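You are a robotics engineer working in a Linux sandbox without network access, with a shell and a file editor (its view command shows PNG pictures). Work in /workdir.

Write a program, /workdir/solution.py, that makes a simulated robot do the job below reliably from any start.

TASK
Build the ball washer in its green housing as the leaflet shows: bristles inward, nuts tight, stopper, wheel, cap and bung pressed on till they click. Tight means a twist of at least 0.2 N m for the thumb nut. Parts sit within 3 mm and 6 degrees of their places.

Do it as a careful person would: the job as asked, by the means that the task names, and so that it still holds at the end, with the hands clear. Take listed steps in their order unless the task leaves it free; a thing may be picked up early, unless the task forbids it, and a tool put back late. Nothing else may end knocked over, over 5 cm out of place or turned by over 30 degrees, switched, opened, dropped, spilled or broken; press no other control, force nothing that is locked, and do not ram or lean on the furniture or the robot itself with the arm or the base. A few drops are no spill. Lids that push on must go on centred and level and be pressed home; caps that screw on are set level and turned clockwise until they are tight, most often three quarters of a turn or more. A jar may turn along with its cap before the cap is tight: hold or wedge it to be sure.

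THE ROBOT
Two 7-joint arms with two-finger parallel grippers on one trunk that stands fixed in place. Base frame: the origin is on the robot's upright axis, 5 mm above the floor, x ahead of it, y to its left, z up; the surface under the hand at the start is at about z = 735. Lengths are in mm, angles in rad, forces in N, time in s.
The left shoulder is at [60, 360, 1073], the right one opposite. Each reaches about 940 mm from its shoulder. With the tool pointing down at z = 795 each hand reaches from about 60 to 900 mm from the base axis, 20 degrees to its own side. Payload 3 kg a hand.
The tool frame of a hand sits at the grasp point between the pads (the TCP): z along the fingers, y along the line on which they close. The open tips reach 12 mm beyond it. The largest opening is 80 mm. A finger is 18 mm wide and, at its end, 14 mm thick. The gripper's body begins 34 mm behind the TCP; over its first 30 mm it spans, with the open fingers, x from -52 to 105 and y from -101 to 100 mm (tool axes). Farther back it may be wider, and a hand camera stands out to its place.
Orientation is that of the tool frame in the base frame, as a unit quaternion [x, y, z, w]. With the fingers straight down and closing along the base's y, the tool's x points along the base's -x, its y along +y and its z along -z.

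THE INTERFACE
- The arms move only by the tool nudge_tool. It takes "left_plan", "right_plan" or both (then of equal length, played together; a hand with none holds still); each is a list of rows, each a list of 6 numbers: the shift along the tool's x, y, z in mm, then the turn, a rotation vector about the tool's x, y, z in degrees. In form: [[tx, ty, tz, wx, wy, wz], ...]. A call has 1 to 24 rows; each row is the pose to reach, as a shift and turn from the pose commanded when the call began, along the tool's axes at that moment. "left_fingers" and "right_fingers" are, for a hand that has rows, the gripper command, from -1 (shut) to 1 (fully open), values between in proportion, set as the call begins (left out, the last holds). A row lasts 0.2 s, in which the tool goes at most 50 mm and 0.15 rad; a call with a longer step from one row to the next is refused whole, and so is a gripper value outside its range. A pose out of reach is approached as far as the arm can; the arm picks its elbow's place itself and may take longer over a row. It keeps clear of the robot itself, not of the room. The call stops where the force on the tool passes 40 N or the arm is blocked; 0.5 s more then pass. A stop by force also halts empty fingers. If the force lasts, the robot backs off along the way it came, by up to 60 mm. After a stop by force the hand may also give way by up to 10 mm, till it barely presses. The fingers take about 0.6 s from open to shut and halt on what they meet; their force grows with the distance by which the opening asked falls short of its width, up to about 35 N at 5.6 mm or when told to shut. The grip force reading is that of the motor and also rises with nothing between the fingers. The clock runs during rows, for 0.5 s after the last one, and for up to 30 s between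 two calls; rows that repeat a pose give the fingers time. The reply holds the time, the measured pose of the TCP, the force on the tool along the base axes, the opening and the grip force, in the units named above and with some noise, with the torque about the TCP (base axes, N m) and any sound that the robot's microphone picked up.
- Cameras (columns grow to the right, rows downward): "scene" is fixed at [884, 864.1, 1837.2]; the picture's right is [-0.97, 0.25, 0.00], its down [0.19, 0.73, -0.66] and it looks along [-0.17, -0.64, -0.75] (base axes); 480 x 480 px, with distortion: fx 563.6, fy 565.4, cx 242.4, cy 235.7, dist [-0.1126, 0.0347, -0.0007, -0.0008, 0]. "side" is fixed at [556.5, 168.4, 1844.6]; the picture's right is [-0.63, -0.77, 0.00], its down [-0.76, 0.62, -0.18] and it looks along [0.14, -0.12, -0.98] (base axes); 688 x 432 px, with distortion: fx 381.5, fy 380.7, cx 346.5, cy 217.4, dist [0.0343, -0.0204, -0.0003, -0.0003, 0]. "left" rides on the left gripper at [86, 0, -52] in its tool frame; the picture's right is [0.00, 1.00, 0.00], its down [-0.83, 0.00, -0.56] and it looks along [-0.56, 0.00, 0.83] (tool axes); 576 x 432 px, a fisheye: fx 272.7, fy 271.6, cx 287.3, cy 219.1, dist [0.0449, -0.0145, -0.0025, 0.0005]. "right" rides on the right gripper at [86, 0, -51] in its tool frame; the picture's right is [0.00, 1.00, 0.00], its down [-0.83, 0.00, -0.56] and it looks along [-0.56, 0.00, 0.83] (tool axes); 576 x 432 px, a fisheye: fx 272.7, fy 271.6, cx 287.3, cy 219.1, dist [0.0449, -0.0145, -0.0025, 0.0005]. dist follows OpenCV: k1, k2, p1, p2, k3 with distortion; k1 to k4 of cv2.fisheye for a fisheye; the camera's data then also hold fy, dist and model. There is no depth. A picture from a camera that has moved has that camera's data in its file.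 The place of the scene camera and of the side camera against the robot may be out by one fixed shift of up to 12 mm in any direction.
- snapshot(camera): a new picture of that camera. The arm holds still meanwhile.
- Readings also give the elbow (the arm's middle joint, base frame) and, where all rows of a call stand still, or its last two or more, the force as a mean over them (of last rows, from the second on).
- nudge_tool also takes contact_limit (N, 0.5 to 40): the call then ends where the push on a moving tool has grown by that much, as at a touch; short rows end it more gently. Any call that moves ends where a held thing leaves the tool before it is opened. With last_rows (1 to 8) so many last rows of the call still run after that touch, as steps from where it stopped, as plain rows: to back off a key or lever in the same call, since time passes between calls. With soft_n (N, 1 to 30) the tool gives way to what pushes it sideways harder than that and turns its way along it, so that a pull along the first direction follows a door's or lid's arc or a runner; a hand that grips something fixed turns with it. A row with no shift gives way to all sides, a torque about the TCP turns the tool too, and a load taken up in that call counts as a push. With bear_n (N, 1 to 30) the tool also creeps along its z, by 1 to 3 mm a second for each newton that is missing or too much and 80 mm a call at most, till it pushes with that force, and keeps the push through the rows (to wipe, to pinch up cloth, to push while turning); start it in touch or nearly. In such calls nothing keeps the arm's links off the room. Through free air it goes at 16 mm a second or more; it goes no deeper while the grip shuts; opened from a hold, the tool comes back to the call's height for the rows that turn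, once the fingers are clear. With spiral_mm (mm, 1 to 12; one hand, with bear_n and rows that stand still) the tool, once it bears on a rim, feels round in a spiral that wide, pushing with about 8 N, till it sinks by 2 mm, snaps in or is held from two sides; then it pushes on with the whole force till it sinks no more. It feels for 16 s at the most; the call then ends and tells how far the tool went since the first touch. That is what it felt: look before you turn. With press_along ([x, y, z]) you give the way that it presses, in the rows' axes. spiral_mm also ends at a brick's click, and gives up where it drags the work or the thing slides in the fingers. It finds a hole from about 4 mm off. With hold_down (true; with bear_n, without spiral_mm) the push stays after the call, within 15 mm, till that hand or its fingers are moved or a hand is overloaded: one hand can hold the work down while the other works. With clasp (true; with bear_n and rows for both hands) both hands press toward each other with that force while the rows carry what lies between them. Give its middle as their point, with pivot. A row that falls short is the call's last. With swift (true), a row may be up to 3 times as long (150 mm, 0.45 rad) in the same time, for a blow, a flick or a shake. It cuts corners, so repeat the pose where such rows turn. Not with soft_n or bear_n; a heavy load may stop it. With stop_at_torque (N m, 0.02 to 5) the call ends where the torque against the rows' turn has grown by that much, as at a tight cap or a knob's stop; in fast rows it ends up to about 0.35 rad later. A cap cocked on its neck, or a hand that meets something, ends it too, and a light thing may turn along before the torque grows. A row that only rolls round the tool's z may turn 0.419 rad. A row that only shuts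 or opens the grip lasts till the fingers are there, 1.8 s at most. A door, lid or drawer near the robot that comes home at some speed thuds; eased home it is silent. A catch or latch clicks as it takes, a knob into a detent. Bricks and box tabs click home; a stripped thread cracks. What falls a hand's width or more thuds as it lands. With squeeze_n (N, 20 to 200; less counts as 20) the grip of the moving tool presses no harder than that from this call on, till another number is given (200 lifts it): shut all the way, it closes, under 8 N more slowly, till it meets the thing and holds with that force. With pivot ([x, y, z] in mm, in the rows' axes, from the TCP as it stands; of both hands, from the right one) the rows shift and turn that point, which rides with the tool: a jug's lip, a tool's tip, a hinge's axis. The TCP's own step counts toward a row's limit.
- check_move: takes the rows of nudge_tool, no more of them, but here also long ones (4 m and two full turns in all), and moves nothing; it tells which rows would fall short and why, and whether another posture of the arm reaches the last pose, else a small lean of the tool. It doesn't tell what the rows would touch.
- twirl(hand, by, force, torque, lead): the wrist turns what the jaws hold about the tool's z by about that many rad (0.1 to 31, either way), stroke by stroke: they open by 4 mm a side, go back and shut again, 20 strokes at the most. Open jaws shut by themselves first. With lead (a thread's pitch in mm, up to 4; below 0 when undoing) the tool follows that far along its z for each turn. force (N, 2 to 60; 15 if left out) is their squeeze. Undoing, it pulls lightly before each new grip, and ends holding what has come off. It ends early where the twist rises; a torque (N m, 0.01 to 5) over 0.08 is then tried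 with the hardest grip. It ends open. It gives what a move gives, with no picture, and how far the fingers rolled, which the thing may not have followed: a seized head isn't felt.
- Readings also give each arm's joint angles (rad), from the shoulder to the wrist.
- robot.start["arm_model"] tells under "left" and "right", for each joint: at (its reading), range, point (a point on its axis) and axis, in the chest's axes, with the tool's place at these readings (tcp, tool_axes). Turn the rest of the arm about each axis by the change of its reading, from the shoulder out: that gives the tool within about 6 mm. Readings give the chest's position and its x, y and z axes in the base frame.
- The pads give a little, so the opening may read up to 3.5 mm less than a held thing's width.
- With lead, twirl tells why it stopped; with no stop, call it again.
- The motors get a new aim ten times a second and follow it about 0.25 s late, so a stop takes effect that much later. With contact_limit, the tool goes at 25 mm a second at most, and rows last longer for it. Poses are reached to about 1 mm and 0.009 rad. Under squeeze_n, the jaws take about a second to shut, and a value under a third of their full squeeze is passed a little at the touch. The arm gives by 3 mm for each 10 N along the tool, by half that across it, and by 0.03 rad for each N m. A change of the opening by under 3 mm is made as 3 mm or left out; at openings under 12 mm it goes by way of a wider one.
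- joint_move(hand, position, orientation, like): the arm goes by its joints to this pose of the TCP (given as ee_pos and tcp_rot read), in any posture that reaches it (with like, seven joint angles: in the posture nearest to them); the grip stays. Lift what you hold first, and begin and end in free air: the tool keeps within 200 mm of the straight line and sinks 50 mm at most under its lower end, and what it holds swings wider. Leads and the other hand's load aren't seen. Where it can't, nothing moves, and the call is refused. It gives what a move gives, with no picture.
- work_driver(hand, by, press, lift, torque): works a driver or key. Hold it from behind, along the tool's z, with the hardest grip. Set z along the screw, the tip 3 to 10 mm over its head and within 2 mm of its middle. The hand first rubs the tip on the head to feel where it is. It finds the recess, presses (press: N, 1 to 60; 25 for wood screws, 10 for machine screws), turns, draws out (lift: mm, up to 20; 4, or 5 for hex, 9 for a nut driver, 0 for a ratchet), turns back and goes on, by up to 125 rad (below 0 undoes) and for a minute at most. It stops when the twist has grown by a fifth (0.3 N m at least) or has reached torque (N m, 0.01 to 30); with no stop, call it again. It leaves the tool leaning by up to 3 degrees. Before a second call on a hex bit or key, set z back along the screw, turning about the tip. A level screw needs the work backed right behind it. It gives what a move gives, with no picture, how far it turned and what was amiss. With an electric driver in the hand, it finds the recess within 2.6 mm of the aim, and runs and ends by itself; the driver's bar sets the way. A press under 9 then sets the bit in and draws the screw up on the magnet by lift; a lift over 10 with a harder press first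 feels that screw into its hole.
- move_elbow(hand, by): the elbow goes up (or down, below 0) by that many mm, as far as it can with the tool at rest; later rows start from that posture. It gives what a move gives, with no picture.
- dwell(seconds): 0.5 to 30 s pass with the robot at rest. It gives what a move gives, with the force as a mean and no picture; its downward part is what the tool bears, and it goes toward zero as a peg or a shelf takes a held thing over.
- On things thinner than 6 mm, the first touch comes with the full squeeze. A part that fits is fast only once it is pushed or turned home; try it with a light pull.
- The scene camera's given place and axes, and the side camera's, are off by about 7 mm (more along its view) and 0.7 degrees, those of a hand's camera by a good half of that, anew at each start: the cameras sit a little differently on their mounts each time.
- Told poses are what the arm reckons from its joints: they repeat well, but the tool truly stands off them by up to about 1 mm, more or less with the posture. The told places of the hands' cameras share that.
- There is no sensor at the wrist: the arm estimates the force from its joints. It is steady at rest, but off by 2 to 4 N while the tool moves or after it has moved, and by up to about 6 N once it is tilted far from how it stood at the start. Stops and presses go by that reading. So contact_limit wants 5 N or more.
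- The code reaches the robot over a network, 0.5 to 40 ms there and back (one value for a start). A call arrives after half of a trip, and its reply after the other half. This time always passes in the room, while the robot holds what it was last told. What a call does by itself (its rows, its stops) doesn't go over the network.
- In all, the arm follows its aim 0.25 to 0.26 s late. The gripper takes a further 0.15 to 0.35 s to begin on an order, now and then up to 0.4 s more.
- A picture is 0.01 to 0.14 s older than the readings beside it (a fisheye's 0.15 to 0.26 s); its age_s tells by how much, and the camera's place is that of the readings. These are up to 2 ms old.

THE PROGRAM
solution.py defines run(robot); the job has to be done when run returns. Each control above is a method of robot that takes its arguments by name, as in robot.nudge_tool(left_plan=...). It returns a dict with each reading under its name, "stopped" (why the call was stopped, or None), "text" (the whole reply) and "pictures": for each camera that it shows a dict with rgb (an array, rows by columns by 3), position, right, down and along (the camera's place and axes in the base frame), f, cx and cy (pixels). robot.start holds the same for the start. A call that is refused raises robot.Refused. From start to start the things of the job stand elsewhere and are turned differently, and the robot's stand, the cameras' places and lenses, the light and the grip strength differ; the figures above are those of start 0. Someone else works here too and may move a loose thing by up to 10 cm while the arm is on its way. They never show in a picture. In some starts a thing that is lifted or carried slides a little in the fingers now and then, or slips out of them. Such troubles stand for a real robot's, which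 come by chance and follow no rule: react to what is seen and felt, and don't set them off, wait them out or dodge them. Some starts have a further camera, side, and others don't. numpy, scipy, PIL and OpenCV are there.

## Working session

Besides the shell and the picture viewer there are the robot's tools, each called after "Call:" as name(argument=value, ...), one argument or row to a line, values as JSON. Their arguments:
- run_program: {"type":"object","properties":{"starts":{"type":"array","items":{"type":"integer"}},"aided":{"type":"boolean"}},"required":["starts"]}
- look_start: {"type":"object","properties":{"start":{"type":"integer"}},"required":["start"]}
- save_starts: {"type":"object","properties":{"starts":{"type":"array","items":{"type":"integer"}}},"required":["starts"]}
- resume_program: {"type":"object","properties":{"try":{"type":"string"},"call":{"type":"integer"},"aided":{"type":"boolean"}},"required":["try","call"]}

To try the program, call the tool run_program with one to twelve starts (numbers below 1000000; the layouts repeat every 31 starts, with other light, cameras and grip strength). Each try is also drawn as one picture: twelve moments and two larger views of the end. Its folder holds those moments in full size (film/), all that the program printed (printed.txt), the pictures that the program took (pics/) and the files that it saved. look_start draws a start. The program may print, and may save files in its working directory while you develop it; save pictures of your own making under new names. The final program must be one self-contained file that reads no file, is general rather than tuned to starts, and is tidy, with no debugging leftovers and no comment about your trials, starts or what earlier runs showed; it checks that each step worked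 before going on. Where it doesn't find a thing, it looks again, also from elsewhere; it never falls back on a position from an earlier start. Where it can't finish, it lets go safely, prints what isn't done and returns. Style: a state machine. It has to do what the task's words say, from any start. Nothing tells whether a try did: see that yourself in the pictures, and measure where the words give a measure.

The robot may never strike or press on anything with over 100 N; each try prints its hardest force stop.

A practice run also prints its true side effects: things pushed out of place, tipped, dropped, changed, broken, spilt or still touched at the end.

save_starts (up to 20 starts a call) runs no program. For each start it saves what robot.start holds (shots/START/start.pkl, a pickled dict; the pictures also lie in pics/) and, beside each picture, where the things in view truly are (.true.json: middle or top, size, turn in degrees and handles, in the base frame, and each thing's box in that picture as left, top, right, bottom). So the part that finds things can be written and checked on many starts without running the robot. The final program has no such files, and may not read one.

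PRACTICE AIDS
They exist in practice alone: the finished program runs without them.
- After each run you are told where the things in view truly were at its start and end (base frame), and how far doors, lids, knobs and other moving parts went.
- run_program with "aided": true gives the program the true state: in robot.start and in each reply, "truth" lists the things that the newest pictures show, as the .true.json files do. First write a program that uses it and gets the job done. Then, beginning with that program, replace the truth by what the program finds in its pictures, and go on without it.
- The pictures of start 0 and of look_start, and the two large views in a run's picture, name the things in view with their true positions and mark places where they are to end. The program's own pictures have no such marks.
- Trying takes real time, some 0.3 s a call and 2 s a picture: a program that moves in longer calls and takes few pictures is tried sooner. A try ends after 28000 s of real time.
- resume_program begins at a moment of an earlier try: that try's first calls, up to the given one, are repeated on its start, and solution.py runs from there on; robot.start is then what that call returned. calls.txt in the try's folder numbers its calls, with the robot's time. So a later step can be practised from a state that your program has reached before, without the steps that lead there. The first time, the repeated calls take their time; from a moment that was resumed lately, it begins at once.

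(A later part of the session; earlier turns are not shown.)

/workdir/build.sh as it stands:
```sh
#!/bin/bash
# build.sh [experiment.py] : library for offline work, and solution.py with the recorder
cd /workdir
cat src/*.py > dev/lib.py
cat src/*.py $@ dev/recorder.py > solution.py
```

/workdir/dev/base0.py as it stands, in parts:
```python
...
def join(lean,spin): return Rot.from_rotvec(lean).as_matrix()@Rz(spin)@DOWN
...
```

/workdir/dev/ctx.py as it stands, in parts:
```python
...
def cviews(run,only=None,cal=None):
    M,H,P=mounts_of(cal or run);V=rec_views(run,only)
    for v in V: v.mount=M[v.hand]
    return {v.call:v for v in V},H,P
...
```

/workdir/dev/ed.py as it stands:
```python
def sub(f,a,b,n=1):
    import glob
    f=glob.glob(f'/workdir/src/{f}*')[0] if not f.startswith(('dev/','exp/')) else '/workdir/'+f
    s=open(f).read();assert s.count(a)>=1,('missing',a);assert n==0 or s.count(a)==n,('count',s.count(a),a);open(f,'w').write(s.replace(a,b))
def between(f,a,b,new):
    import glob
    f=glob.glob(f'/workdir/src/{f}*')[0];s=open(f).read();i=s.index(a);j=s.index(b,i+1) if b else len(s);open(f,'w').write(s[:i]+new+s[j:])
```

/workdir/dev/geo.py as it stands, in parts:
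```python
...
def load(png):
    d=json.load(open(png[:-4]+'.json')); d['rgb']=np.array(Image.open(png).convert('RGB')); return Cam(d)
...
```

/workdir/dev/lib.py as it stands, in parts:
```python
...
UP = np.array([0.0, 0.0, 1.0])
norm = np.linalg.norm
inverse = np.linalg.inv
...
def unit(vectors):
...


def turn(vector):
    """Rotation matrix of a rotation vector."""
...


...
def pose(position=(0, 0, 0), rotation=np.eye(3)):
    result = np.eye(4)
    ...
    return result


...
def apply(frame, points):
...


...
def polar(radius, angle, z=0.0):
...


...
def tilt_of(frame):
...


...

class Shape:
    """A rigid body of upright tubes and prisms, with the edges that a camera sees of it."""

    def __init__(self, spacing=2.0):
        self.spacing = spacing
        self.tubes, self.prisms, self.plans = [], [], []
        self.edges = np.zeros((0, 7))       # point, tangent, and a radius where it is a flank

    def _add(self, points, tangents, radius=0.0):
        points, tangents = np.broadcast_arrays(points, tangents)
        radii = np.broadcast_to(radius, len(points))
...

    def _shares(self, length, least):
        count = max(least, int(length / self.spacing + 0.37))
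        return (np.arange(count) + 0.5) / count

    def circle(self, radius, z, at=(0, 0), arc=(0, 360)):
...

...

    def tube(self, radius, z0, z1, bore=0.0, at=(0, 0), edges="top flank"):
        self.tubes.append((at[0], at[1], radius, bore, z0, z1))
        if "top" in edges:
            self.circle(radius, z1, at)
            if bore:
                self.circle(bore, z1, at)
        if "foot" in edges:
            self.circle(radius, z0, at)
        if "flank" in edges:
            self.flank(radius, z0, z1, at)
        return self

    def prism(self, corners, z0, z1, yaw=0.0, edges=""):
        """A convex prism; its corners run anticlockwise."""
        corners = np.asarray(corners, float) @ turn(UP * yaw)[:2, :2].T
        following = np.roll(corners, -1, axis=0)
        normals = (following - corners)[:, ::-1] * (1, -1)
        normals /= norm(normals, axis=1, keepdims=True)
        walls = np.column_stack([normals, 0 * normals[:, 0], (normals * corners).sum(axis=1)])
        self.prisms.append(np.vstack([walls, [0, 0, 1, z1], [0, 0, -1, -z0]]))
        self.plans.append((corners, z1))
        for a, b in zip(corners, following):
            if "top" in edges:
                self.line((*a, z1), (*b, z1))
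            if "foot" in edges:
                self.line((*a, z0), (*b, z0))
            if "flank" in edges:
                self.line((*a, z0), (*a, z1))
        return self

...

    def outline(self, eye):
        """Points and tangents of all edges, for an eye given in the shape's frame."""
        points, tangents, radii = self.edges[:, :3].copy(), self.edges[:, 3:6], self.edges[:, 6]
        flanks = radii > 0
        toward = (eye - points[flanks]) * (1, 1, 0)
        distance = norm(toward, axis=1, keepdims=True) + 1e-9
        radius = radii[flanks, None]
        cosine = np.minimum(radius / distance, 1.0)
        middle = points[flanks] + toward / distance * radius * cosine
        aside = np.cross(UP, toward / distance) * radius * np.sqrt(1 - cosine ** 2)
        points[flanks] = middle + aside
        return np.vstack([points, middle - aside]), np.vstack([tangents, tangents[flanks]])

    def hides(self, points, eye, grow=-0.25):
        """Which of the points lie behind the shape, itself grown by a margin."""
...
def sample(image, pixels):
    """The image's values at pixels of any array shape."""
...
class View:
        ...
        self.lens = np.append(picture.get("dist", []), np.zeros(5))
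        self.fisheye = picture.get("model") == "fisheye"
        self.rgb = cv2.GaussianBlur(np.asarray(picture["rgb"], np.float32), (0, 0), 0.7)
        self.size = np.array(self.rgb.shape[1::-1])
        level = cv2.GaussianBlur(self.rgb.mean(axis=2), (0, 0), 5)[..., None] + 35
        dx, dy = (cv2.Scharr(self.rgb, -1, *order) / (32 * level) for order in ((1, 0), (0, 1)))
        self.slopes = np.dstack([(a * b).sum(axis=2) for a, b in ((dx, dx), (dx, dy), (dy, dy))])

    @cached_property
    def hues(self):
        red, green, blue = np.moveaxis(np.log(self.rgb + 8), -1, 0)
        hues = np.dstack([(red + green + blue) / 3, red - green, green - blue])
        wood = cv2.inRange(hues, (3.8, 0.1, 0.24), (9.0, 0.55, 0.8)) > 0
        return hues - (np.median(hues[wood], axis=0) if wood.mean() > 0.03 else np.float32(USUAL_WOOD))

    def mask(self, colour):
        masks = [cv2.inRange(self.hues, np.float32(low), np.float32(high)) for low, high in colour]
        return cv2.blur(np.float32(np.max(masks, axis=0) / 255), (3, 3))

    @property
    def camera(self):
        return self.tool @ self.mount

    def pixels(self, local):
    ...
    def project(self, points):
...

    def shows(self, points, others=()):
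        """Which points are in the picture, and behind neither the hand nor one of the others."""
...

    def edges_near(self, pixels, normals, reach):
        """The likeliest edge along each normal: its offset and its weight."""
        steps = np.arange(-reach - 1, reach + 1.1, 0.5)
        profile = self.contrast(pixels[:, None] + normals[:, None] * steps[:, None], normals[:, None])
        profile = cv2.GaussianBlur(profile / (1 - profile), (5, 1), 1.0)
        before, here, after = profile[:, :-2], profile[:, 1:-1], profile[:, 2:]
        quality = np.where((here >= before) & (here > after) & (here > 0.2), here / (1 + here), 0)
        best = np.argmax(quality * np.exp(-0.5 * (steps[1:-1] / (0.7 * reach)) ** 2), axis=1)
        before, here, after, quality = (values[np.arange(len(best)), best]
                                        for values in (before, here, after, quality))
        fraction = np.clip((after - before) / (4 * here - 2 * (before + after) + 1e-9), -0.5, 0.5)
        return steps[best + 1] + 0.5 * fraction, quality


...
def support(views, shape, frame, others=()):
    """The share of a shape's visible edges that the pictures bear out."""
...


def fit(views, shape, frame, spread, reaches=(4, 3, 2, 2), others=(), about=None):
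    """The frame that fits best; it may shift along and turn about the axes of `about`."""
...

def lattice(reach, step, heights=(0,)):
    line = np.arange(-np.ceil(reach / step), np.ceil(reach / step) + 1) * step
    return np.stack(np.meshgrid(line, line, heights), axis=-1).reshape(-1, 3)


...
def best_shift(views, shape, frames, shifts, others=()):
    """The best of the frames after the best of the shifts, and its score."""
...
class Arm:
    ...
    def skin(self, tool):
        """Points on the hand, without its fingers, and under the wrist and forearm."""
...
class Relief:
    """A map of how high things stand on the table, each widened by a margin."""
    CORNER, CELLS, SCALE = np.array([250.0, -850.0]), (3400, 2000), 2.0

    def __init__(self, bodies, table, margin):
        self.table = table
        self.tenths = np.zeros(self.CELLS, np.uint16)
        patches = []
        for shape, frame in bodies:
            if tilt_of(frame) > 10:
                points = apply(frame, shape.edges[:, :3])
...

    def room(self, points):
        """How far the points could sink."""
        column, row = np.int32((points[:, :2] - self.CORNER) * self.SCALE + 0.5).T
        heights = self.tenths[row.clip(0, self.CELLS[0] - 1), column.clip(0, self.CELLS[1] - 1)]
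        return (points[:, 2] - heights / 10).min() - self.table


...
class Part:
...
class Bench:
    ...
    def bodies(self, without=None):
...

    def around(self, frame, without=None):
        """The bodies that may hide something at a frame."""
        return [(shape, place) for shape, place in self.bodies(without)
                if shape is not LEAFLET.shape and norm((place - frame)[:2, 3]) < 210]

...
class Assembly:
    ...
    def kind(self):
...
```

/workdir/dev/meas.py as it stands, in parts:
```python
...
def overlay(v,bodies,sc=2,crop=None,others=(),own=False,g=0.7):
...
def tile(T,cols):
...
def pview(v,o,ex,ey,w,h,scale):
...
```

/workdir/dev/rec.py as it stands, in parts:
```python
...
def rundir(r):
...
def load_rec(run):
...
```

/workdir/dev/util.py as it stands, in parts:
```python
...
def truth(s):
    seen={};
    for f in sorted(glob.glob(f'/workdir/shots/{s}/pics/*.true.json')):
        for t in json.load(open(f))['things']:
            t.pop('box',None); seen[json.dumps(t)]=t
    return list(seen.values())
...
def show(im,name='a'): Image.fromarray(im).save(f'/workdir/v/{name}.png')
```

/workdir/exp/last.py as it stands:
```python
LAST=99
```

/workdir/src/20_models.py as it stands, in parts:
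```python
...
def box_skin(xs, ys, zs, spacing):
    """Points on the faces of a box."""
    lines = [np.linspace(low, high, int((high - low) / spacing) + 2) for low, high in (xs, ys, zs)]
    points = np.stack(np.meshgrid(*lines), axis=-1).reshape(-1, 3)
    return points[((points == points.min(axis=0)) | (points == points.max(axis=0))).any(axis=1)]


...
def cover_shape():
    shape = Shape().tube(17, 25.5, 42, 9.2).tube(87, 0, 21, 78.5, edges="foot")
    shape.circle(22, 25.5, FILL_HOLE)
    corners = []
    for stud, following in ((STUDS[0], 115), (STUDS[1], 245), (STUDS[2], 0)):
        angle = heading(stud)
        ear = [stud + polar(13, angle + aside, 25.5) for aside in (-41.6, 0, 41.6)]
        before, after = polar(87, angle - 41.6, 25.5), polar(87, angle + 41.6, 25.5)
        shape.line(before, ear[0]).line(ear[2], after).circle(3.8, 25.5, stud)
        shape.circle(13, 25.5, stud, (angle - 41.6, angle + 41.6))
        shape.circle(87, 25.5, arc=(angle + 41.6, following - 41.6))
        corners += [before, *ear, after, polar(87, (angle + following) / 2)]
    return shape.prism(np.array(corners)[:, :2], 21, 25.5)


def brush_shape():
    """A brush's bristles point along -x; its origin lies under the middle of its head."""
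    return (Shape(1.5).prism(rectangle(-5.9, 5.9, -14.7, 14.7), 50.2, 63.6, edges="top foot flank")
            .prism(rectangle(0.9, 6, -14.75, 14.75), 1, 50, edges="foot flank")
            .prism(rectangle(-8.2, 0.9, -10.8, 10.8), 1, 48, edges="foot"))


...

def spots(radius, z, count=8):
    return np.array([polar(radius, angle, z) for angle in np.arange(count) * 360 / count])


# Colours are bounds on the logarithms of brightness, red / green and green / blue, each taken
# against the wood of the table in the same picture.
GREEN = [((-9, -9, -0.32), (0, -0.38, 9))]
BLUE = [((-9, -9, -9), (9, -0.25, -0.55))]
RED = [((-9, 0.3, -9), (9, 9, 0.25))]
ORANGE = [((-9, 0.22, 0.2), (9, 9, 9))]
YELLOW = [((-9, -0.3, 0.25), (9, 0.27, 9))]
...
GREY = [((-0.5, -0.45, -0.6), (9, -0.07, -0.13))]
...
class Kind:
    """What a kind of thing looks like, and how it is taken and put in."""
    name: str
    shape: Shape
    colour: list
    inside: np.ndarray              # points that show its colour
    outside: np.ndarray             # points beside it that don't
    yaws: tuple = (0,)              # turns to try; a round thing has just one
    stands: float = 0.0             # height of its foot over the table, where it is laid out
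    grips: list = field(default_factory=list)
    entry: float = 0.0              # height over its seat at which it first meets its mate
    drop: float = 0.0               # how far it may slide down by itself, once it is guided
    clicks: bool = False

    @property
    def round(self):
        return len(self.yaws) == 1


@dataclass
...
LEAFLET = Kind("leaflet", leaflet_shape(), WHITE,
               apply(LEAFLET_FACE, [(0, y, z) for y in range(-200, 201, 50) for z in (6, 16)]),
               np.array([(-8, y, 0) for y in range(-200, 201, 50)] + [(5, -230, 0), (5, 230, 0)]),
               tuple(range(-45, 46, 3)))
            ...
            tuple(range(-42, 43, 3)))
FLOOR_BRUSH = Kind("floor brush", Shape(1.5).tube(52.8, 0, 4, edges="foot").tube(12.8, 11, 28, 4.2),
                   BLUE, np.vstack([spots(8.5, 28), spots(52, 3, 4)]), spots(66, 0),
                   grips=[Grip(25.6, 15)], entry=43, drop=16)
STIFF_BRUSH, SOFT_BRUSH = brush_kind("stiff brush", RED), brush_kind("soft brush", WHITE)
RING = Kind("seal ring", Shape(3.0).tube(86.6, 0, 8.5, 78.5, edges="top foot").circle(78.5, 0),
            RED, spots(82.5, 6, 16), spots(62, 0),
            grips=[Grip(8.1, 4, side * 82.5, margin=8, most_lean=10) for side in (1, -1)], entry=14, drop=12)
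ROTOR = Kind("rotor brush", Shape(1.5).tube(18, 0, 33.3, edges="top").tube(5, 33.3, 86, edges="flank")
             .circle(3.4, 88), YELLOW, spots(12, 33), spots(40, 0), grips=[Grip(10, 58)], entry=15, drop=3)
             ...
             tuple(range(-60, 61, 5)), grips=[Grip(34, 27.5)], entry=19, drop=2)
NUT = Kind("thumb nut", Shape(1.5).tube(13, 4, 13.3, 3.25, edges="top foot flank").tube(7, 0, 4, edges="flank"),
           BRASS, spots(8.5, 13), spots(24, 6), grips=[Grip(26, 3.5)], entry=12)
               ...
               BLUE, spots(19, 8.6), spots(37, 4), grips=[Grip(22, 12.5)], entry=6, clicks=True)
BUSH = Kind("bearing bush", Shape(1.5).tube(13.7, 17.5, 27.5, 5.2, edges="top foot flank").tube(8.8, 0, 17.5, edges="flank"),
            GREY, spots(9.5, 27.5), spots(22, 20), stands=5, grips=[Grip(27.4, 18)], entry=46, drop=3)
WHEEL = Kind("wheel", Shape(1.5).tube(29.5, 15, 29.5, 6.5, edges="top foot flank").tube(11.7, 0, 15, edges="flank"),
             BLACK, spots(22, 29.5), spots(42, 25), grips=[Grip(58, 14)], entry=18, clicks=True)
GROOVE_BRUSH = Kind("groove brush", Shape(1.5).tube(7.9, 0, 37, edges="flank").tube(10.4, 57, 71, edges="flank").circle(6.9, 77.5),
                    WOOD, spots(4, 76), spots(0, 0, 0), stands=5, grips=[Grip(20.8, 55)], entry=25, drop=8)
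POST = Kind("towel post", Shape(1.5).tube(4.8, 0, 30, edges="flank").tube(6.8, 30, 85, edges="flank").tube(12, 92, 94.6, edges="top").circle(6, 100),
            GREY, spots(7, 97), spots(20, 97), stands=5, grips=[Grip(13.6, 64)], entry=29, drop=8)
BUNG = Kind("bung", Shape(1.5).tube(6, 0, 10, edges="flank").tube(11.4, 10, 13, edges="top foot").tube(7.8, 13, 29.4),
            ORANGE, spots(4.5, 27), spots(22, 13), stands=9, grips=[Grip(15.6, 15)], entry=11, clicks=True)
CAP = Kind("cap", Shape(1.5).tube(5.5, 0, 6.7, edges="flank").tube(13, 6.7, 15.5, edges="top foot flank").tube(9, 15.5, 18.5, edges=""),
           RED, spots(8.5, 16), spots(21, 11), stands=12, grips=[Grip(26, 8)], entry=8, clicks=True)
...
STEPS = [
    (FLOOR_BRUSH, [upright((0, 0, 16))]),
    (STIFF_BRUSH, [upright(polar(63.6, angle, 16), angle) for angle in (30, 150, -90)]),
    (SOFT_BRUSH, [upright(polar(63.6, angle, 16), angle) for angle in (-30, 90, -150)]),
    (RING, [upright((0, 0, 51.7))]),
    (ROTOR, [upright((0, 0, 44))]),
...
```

```bash
cd /workdir/dev; cat > stands.py <<'P'
from util import *
import os
R=[]
for s in sorted(map(int,os.listdir('/workdir/shots'))):
    T=truth(s);B=np.array([t['centre'] for t in T if t['name'] in('stiff brush','soft brush')])
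    if len(B)<2: print(s,'few');continue
    yaw=[t['yaw'] for t in T if t['name'] in('stiff brush','soft brush')][0]+90
    b=B[np.argmax(B[:,1])];o=[t['centre'] for t in T if t['name']=='bearing bush']
    if not o: print(s,'nobush');continue
    m=(b+o[0])/2;d=np.subtract(o[0],b)[:2];d/=np.linalg.norm(d);h=m[:2]+125*np.array([d[1],-d[0]])
    st=pickle.load(open(f'/workdir/shots/{s}/start.pkl','rb'))
    R.append((round(np.degrees(np.arctan2(h[1],h[0]))),s,round(np.linalg.norm(h)),round(np.degrees(np.arctan2(-d[0],d[1]))),st['left_ee_pos'],st['right_ee_pos'],b[2]-37))
R.sort()
print([r[:4] for r in R[:12]]);print([r[:4] for r in R[-10:]]);print(len(R),[r[0] for r in R])
for k in(2,4,5,6): print(np.min([r[k] for r in R],0),np.max([r[k] for r in R],0))
print(min(r[3]-r[0] for r in R),max(r[3]-r[0] for r in R), sorted([(r[2],r[0],r[1]) for r in R])[-8:])
P
python stands.py | sed 's/, /,/g'
```

```text
[(-31,50,769,-23),(-10,4,779,-3),(-10,35,779,-3),(-10,66,779,-3),(-10,78,770,-3),(-10,97,779,-3),(-10,109,770,-3),(-8,10,737,0),(-8,72,737,0),(-8,103,737,0),(-7,14,750,1),(-7,23,758,-1)]
[(12,68,751,21),(12,70,779,17),(12,99,751,21),(12,101,779,17),(14,19,769,22),(14,81,769,22),(15,7,743,25),(15,38,743,25),(15,69,743,25),(15,100,743,25)]
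100 [-31,-10,-10,-10,-10,-10,-10,-8,-8,-8,-7,-7,-7,-7,-7,-6,-6,-6,-5,-5,-5,-5,-5,-5,-5,-5,-5,-5,-5,-5,-5,-5,-4,-4,-4,-3,-3,-3,-3,-3,-3,-3,-3,-2,-2,-2,-1,-1,-1,-1,-1,-1,-1,-1,-1,-1,-1,-1,-1,-1,-1,1,1,1,1,2,2,2,2,2,2,2,3,3,3,3,3,3,5,5,5,5,8,8,9,9,12,12,12,12,12,12,12,12,14,14,15,15,15,15]
721 811
[ 334.8   -6.8 1018.5] [ 673.5  565.6 1136.4]
[ 405.9 -458.  1012.3] [ 661.1 -109.3 1138.1]
730.0 750.0
-9 12 [(779,12,70),(779,12,101),(788,-1,30),(788,-1,92),(791,-2,71),(791,-1,9),(791,-1,102),(811,5,16)]
```

```bash
cd /workdir/dev; python - <<'P'
from rec import *
L=load_rec('027_start50');S=[l for l in L if l[0]=='snapshot']
T=[cv2.resize(np.asarray(Image.open('/workdir/shots/50/pics/000_side.png').convert('RGB')),(576,432))]+[np.asarray(Image.open(list(l[2]['pictures'].values())[0]['file']).convert('RGB')) for l in S[2:3]]
show(tile(T,2))
P
```

```text
(no output)
```

View /workdir/v/a.png

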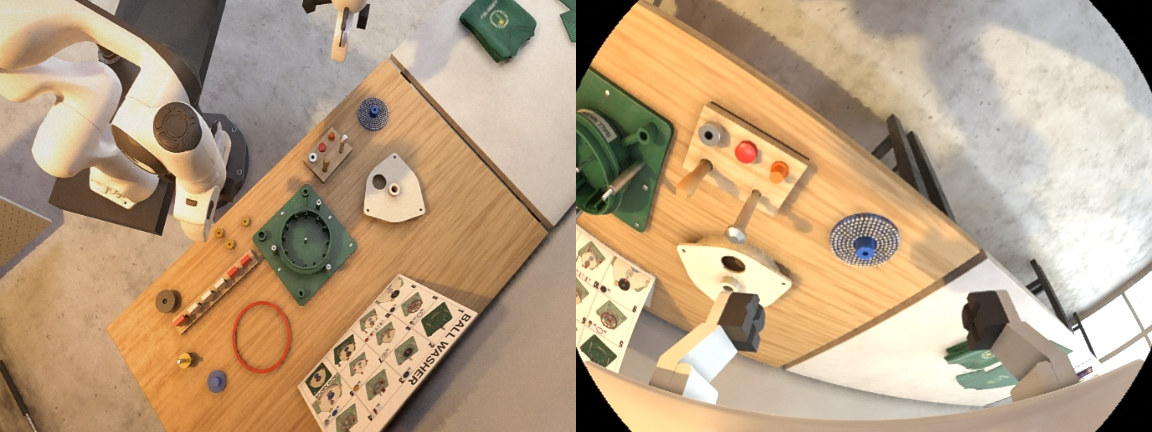

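```bash
cd /workdir; ./build.sh exp/last.py; cd dev; cat > dd.py <<'P'
from ctx import *
K={k.name:k for k,_ in STEPS}
def dataset(runs):
    for run in runs:
        run=rundir(run);D=pickle.load(open(run+'/drops.pkl','rb'));k=pickle.load(open(run+'/kept.pkl','rb'))[0]
        V,H,_=cviews(run,{c for d in D for c in d['calls']})
        for n,d in enumerate(D):
            yield dict(d,run=run[-2:],n=n,views=[V[c] for c in d['calls']],H=H,fixtures={eval(a):np.array(b) for a,b in k['fixtures'].items()})
P
python - <<'P'
from dd import *
T=[]
for d in dataset(['027_start38','027_start49','027_start59','027_start45']):
    if not d['truth'] or d['truth']['centre'][2]<700 or d['kind'] in('cover','floor brush'): continue
    c=np.array(d['truth']['centre'])
    for v in (d['views'][-3],d['views'][-1]):
        z=unit(c-v.camera[:3,3]);x=unit(np.cross(z,UP));im=gam(pview(v,c,x,np.cross(z,x),150,150,1.35),0.8);cv2.putText(im,f"{d['run']}.{d['n']}",(2,12),0,0.4,(0,255,255));T.append(im)
show(tile(T,10))
P
```

```text
(no output)
```

View /workdir/v/a.png

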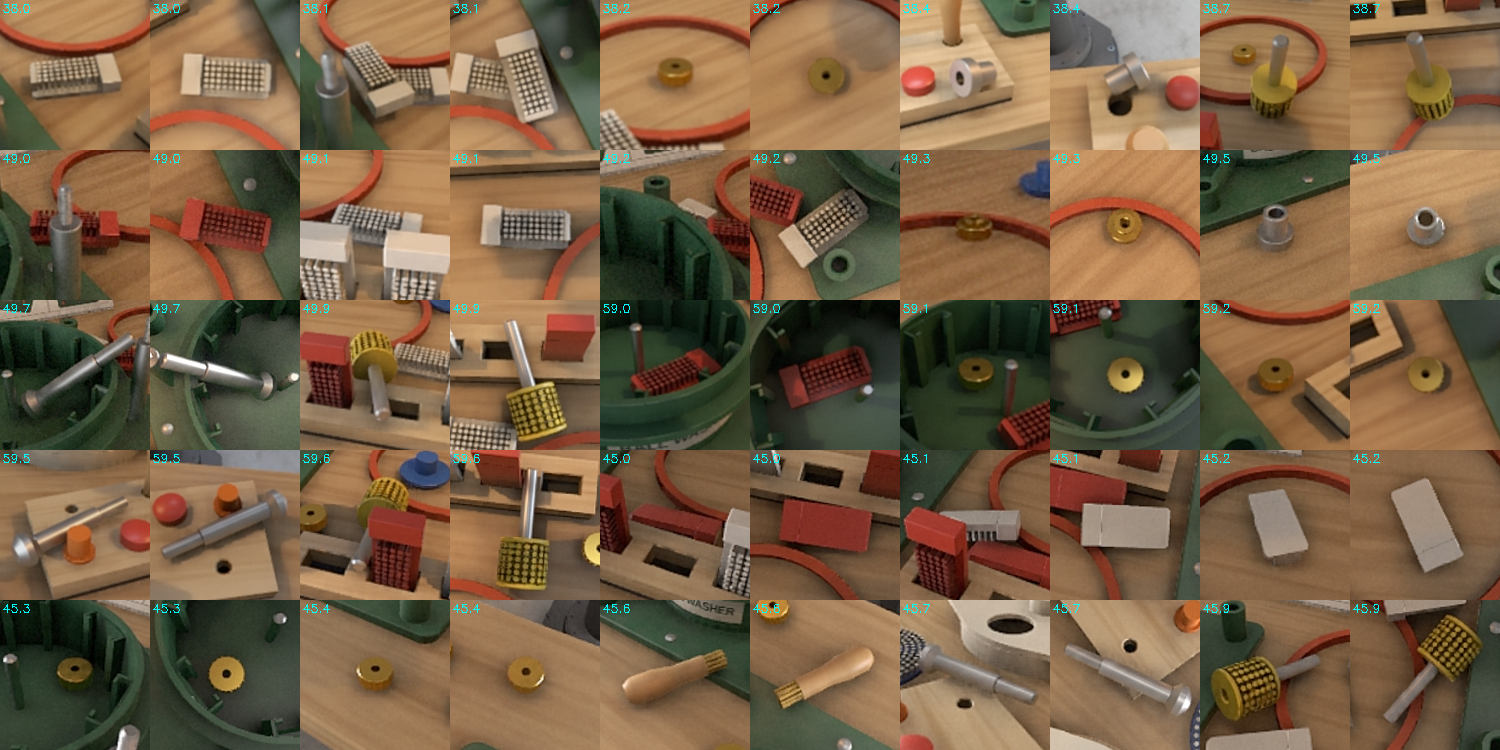

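```bash
cd /workdir/dev; python - <<'P'
from ed import *
sub('10','''class Shape:
''','''def spots(radius, z, count=8):
    return np.array([polar(radius, angle, z) for angle in np.arange(count) * 360 / count])


def spaced(start, end, spacing):
    return np.linspace(start, end, int(norm(np.subtract(end, start)) / spacing) + 2)


class Shape:
''')
sub('20','''def spots(radius, z, count=8):
    return np.array([polar(radius, angle, z) for angle in np.arange(count) * 360 / count])


''','')
sub('20','''    lines = [np.linspace(low, high, int((high - low) / spacing) + 2) for low, high in (xs, ys, zs)]
''','''    lines = [spaced(*ends, spacing) for ends in (xs, ys, zs)]
''')
sub('10','''where it is a flank
''','''where it is a flank
        self.skin = np.zeros((0, 3))        # points on its walls
        self.bristly = np.zeros(0, bool)    # which of them lie on bristles
''')
sub('10','''    def _shares(self''','''    def _wall(self, girdle, z0, z1, bristles):
        points = [(x, y, z) for x, y in girdle for z in spaced(z0, z1, 3 * self.spacing)]
        self.skin = np.vstack([self.skin, points])
        self.bristly = np.append(self.bristly, [bristles] * len(points))

    def _shares(self''')
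sub('10','''edges="top flank"):
        self.tubes.append((at[0], at[1], radius, bore, z0, z1))
        if "top" in edges:
            self.circle(radius, z1, at)
            if bore:
                self.circle(bore, z1, at)
        if "foot" in edges:
            self.circle(radius, z0, at)
''','''edges="top flank", bristles=False):
        self.tubes.append((at[0], at[1], radius, bore, z0, z1))
        self._wall(spots(radius, 0, int(2 * radius / self.spacing) + 2)[:, :2] + at, z0, z1, bristles)
        for end, z in (("top", z1), ("foot", z0)):
            if end in edges:
                self.circle(radius, z, at)
                if bore:
                    self.circle(bore, z, at)
''')
sub('10','''yaw=0.0, edges=""):
        """A convex prism; its corners run anticlockwise."""
        corners = np.asarray(corners, float) @ turn(UP * yaw)[:2, :2].T
''','''edges="", bristles=False):
        """A convex prism; its corners run anticlockwise."""
        corners = np.asarray(corners, float)
''')
sub('10','''        for a, b in zip(corners, following):
''','''        for a, b in zip(corners, following):
            self._wall(spaced(a, b, 3 * self.spacing)[1:], z0, z1, bristles)
''')
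sub('10','''    def outline(self, eye):''','''    @property
    def middle(self):
        return UP * self.height / 2

    def outline(self, eye):''')
sub('20','''1, 48, edges="foot"))''','''1, 48, edges="foot", bristles=True))''')
sub('20','''    shape = Shape()
    for step''','''    shape = Shape(50.0)
    for step''')
sub('20','''edges="top foot").circle(78.5, 0),''','''edges="top foot"),''')
sub('20','''tube(18, 0, 33.3, edges="top")''','''tube(18, 0, 33.3, edges="top foot", bristles=True)''')
sub('20','''.tube(7, 0, 4, edges="flank")''','''.tube(7, 0, 4, 3.25, edges="foot flank")''')
sub('20','''.tube(8.8, 0, 17.5, edges="flank")''','''.tube(8.8, 0, 17.5, 5.2, edges="foot flank")''')
sub('20','''.tube(11.7, 0, 15, edges="flank")''','''.tube(11.7, 0, 15, 5.5, edges="foot flank")''')
sub('20','''.tube(7.9, 0, 37, edges="flank").tube(10.4, 57, 71, edges="flank")''','''.tube(7.9, 0, 19, edges="foot top flank", bristles=True).tube(7.9, 19, 37, edges="flank").tube(7.9, 37, 57, edges="").tube(10.4, 57, 71, edges="flank")''')
sub('20','''.tube(4.8, 0, 30, edges="flank").tube(6.8, 30, 85, edges="flank")''','''.tube(4.8, 0, 30, edges="foot flank").tube(6.8, 30, 85, edges="flank")''')
sub('20','''.tube(6, 0, 10, edges="flank")''','''.tube(6, 0, 10, edges="foot flank")''')
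sub('20','''.tube(5.5, 0, 6.7, edges="flank")''','''.tube(5.5, 0, 6.7, edges="foot flank")''')
sub('50','''    def room(self, points):
        """How far the points could sink."""
        column, row = np.int32((points[:, :2] - self.CORNER) * self.SCALE + 0.5).T
        heights = self.tenths[row.clip(0, self.CELLS[0] - 1), column.clip(0, self.CELLS[1] - 1)]
        return (points[:, 2] - heights / 10).min() - self.table
''','''    def above(self, points):
        """How high each of the points is over what stands under it."""
        column, row = np.moveaxis(np.int32((points[..., :2] - self.CORNER) * self.SCALE + 0.5), -1, 0)
        heights = self.tenths[row.clip(0, self.CELLS[0] - 1), column.clip(0, self.CELLS[1] - 1)]
        return points[..., 2] - heights / 10 - self.table

    def room(self, points):
        """How far the points could sink."""
        return self.above(points).min()
''')
sub('50','np.array([250.0, -850.0]), (3400, 2000)','np.array([50.0, -1100.0]), (4400, 2500)')
P
cat > ../src/55_fallen.py <<'P'


# ----------------------------------------------------------------------------------------------
# Finding a part that has fallen, and may lie in any position
# ----------------------------------------------------------------------------------------------

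SHADED_WOOD = [((-2, -0.1, -0.15), (0.35, 0.2, 0.25))]
FLIPS = [(0, 0, 0), (180, 0, 0), (0, 180, 0), (0, 0, 180)]


class Trace:
    """What one view says for and against a part, drawn on the plane of the table."""
    STEP = 2.0

    def __init__(self, view, kind, middle, reach, bench):
        points = middle + lattice(reach, self.STEP)
        self.eye, self.corner = view.camera[:3, 3], points[0]
        pixels = view.project(points)
        own, ground = (sample(view.mask(colour), pixels) for colour in (kind.colour, SHADED_WOOD + GREEN))
        values = np.maximum(0.4 - 1.4 * ground, 2 * own - 1)
        for other, frame in [(LEAFLET, bench.fixtures[LEAFLET.shape]), *bench.known()]:
            if norm((frame[:3, 3] - middle)[:2]) < reach + 150 or other is LEAFLET:
                back = inverse(frame)
                behind = other.shape.hides(apply(back, points), apply(back, self.eye), 1.5)
                if other.colour is not kind.colour and kind.colour is not GREY:
                    behind &= own < 0.5
                values[behind] = np.minimum(values[behind], -0.1)
        values[~view.shows(points)] = 0
        side = int(np.sqrt(len(points)))
        self.map = cv2.GaussianBlur(np.float32(values).reshape(side, side), (0, 0), 0.7)

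    def at(self, points):
        rays = points - self.eye
        on_table = self.eye[:2] + rays[..., :2] * ((self.corner[2] - self.eye[2]) / rays[..., 2:])
        return sample(self.map, (on_table - self.corner[:2]) / self.STEP)


class Hunt:
    """The search for one part in a few views of one place."""

    def __init__(self, views, kind, middle, reach, bench):
        self.views, self.kind, self.reach, self.bench = views, kind, reach, bench
        self.middle = np.append(middle[:2], bench.table)
        self.size = norm(kind.shape.skin - kind.shape.middle, axis=1).max()
        self.traces = [Trace(view, kind, self.middle, reach + self.size + 60, bench) for view in views]
        self.relief = Relief(bench.bodies(), bench.table, 0.0)
        self.random = np.random.default_rng(0)
        self.points = self.random.permutation(kind.shape.skin)[:100] - kind.shape.middle

    def leads(self, count):
        """The points at which all views show something of the part's colour."""
        feet = self.middle + lattice(self.reach, 4)
        points = (feet - UP * self.relief.above(feet)[:, None])[:, None] + UP * [[6], [16], [28]]
        scores = np.mean([trace.at(points + aside) for trace in self.traces for aside in spots(5, 0, 5)], axis=0)
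        leads = []
        while len(leads) < count and scores.max() > 0.1:
            leads.append(points.reshape(-1, 3)[np.argmax(scores)])
            scores[norm((feet - leads[-1])[:, :2], axis=1) < 15 + self.size] = 0
        return leads

    def cover(self, points):
        """How well clouds of points lie within the traces, and rest on what is under them."""
        heights = self.relief.above(points)
        return (np.mean([trace.at(points) for trace in self.traces], axis=(0, -1))
                - (heights < -3).mean(axis=-1) - 0.03 * np.maximum(0, heights.min(axis=-1) - 2))

    def swarm(self, lead):
        """Frames near a lead that cover the traces best: many random ones climb, and the worst drop out."""
        turns = Rotation.random(1500, self.random).as_matrix()
        places = lead + self.random.normal(size=(len(turns), 3)) * self.size * (0.5, 0.5, 0.15)
        scores = np.full(len(turns), -np.inf)
        for spread in np.geomspace(0.3, 0.03, 50):
            steps = self.random.normal(size=(2, len(turns), 3)) * spread
            new_turns, new_places = Rotation.from_rotvec(steps[0]).as_matrix() @ turns, places + steps[1] * self.size / 2
            new_scores = self.cover(self.points @ new_turns.transpose(0, 2, 1) + new_places[:, None])
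            better = new_scores > scores
            turns[better], places[better], scores[better] = new_turns[better], new_places[better], new_scores[better]
            kept = np.argsort(-scores)[:int(0.93 * len(turns))]
            turns, places, scores = turns[kept], places[kept], scores[kept]
        frames = []
        for axes, place in zip(turns, places):
            if all(abs(axes[:, 2] @ frame[:3, 2]) < 0.95 for frame in frames):
                frames.append(pose(place, axes))
        return frames[:2]

    def merit(self, frame, others):
        """How well edges, colours and bristles bear a frame out."""
        shape = self.kind.shape
        return (support(self.views, shape, frame, others) + 0.5 * self.cover(apply(frame, self.points + shape.middle))
                + np.mean([view.bristle_contrast(shape, frame, others) for view in self.views]))

    def best(self, leads):
        """The likeliest frame near any of the leads, and its merit."""
        shape, found = self.kind.shape, [(0.0, None)]
        for rough in itertools.chain(*map(self.swarm, leads)):
            others = self.bench.around(rough)
            for flip in FLIPS[:2 if self.kind.round else 4]:
                frame = rough @ pose(0, turn(flip)) @ pose(-shape.middle)
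                frame, _ = best_shift(self.views, shape, [frame], lattice(3, 1.5, (-3, -1.5, 0, 1.5, 3)), others)
                frame = fit_free(self.views, self.kind, frame, others, (6, 4, 3, 2, 2))
                found.append((self.merit(frame, others), frame))
        self.found = found  #dev
        return max(found, key=lambda entry: entry[0])
P
python - <<'P'
from ed import *
sub('30','''    def edges_near(self''','''    def bristle_contrast(self, shape, frame, others):
        """How much more speckled the picture is on a shape's bristles than on the rest of it."""
        seen = (~shape.hides(shape.skin, (inverse(frame) @ self.camera)[:3, 3])
                & self.shows(apply(frame, shape.skin), others))
        speckle = sample(self.speckle, self.project(apply(frame, shape.skin[seen])))
        return ((speckle - 0.4) * (shape.bristly[seen] - 0.5)).sum() / (seen.sum() + 10)

    def edges_near(self''')
sub('30','''    def mask(self''','''    @cached_property
    def speckle(self):
        """How much the picture changes in all directions at once, from 0 to 1."""
        xx, xy, yy = np.moveaxis(cv2.GaussianBlur(self.slopes, (0, 0), 1.5), -1, 0)
        weaker = np.sqrt(np.maximum((xx + yy) / 2 - np.hypot((xx - yy) / 2, xy), 0))
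        return weaker / (weaker + 0.05)

    def mask(self''')
sub('30','''def lattice(''','''def fit_free(views, kind, frame, others, reaches=(4, 3, 2, 2)):
    """The frame of a part that may lie at any slant."""
    return fit(views, kind.shape, frame, (3, 3, 3, 8, 8, 0 if kind.round else 8), reaches, others,
               about=frame @ pose(kind.shape.middle))


def lattice(''')
sub('60','''    def around(''','''    def known(self):
        return [(part.kind, part.frame) for part in self.parts]

    def around(''')
P
cd ..; ./build.sh exp/last.py; cd dev; cat > t_hunt.py <<'P'
from dd import *
import time,multiprocessing as mp
cv2.setNumThreads(1)
def work(run):
    out=[];extra=[]
    for d in dataset([run]):
        B=Bench(d['H']);B.fixtures=d['fixtures'];B.parts=[Part(K[n],f) for n,f in d['left']]+extra;k=K[d['kind']];t=time.time()
        if len(sys.argv)>1 and not any(a in k.name for a in sys.argv[1:]): continue
        tr=d['truth'];c=np.array(tr['centre']) if tr else d['at']
        if c[2]<700: continue
        V=d['views'][-3:];h=Hunt(V,k,c+(9,-9,0),40 if tr else 180,B);leads=h.leads(1 if tr else 3);m,f=h.best(leads)
        s=f"{d['run']}.{d['n']} {k.name[:6]} {m:.2f}"
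        if f is not None:
            alt=max([a for a,g in h.found if g is not None and (g[:3,2]@f[:3,2]<0.8 or not k.round and g[:3,0]@f[:3,0]<0.8 or norm((g-f)[:3,3])>10)]+[0])
            s+=f"/{alt:.2f} s{support(V,k.shape,f,B.around(f)):.2f} t{tilt_of(f):.0f}"+(f"/{tr['tilt']} e{norm(apply(f,k.shape.middle)-c):.1f}" if tr else '')
            T=[]
            for v in V[::2]:
                im=overlay(v,[(k.shape,f)],min(2.2,40/h.size*norm(f[:3,3]-v.camera[:3,3])/200),150,B.around(f)).copy();cv2.putText(im,s[:4],(2,12),0,0.4,(0,255,255));T.append(im if im.shape[:2]==(150,150) else np.zeros((150,150,3),np.uint8))
            if m>0.6: extra.append(Part(k,f))
        else: T=[]
        out.append((s+f" {time.time()-t:.0f}s",T,(d['run'],d['n'],k.name,m,f)))
    return out
R=sum(mp.Pool(2).map(work,['027_start38','027_start49','027_start59','027_start45']),[])
print('; '.join(r[0] for r in R));show(tile([t for r in R for t in r[1]],12));pickle.dump([r[2] for r in R],open('hunt.pkl','wb'))
P
OMP_NUM_THREADS=1 python t_hunt.py
```

```text
Traceback (most recent call last):
  File "/workdir/dev/t_hunt.py", line 1, in <module>
    from dd import *
  File "/workdir/dev/dd.py", line 1, in <module>
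    from ctx import *
  File "/workdir/dev/ctx.py", line 3, in <module>
    from rec import *
  File "/workdir/dev/rec.py", line 1, in <module>
    from meas import *
  File "/workdir/dev/meas.py", line 1, in <module>
    from lib import *
  File "/workdir/dev/lib.py", line 291, in <module>
    HOUSING = housing_shape()
  File "/workdir/dev/lib.py", line 286, in housing_shape
    shape.tube(6.8, 8, 80, at=stud).tube(2.8, 80, 98, at=stud, edges="flank").circle(2.4, 99, stud)
    ~~~~~~~~~~^^^^^^^^^^^^^^^^^^^^^
  File "/workdir/dev/lib.py", line 150, in tube
    self._wall(spots(radius, 0, int(2 * radius / self.spacing) + 2)[:, :2] + at, z0, z1, bristles)
               ~~~~~~~~~~~~~~~~~~~~~~~~~~~~~~~~~~~~~~~~~~~~~~~~~~~~~~~~~~~~^~~~
ValueError: operands could not be broadcast together with shapes (6,2) (3,) 
```

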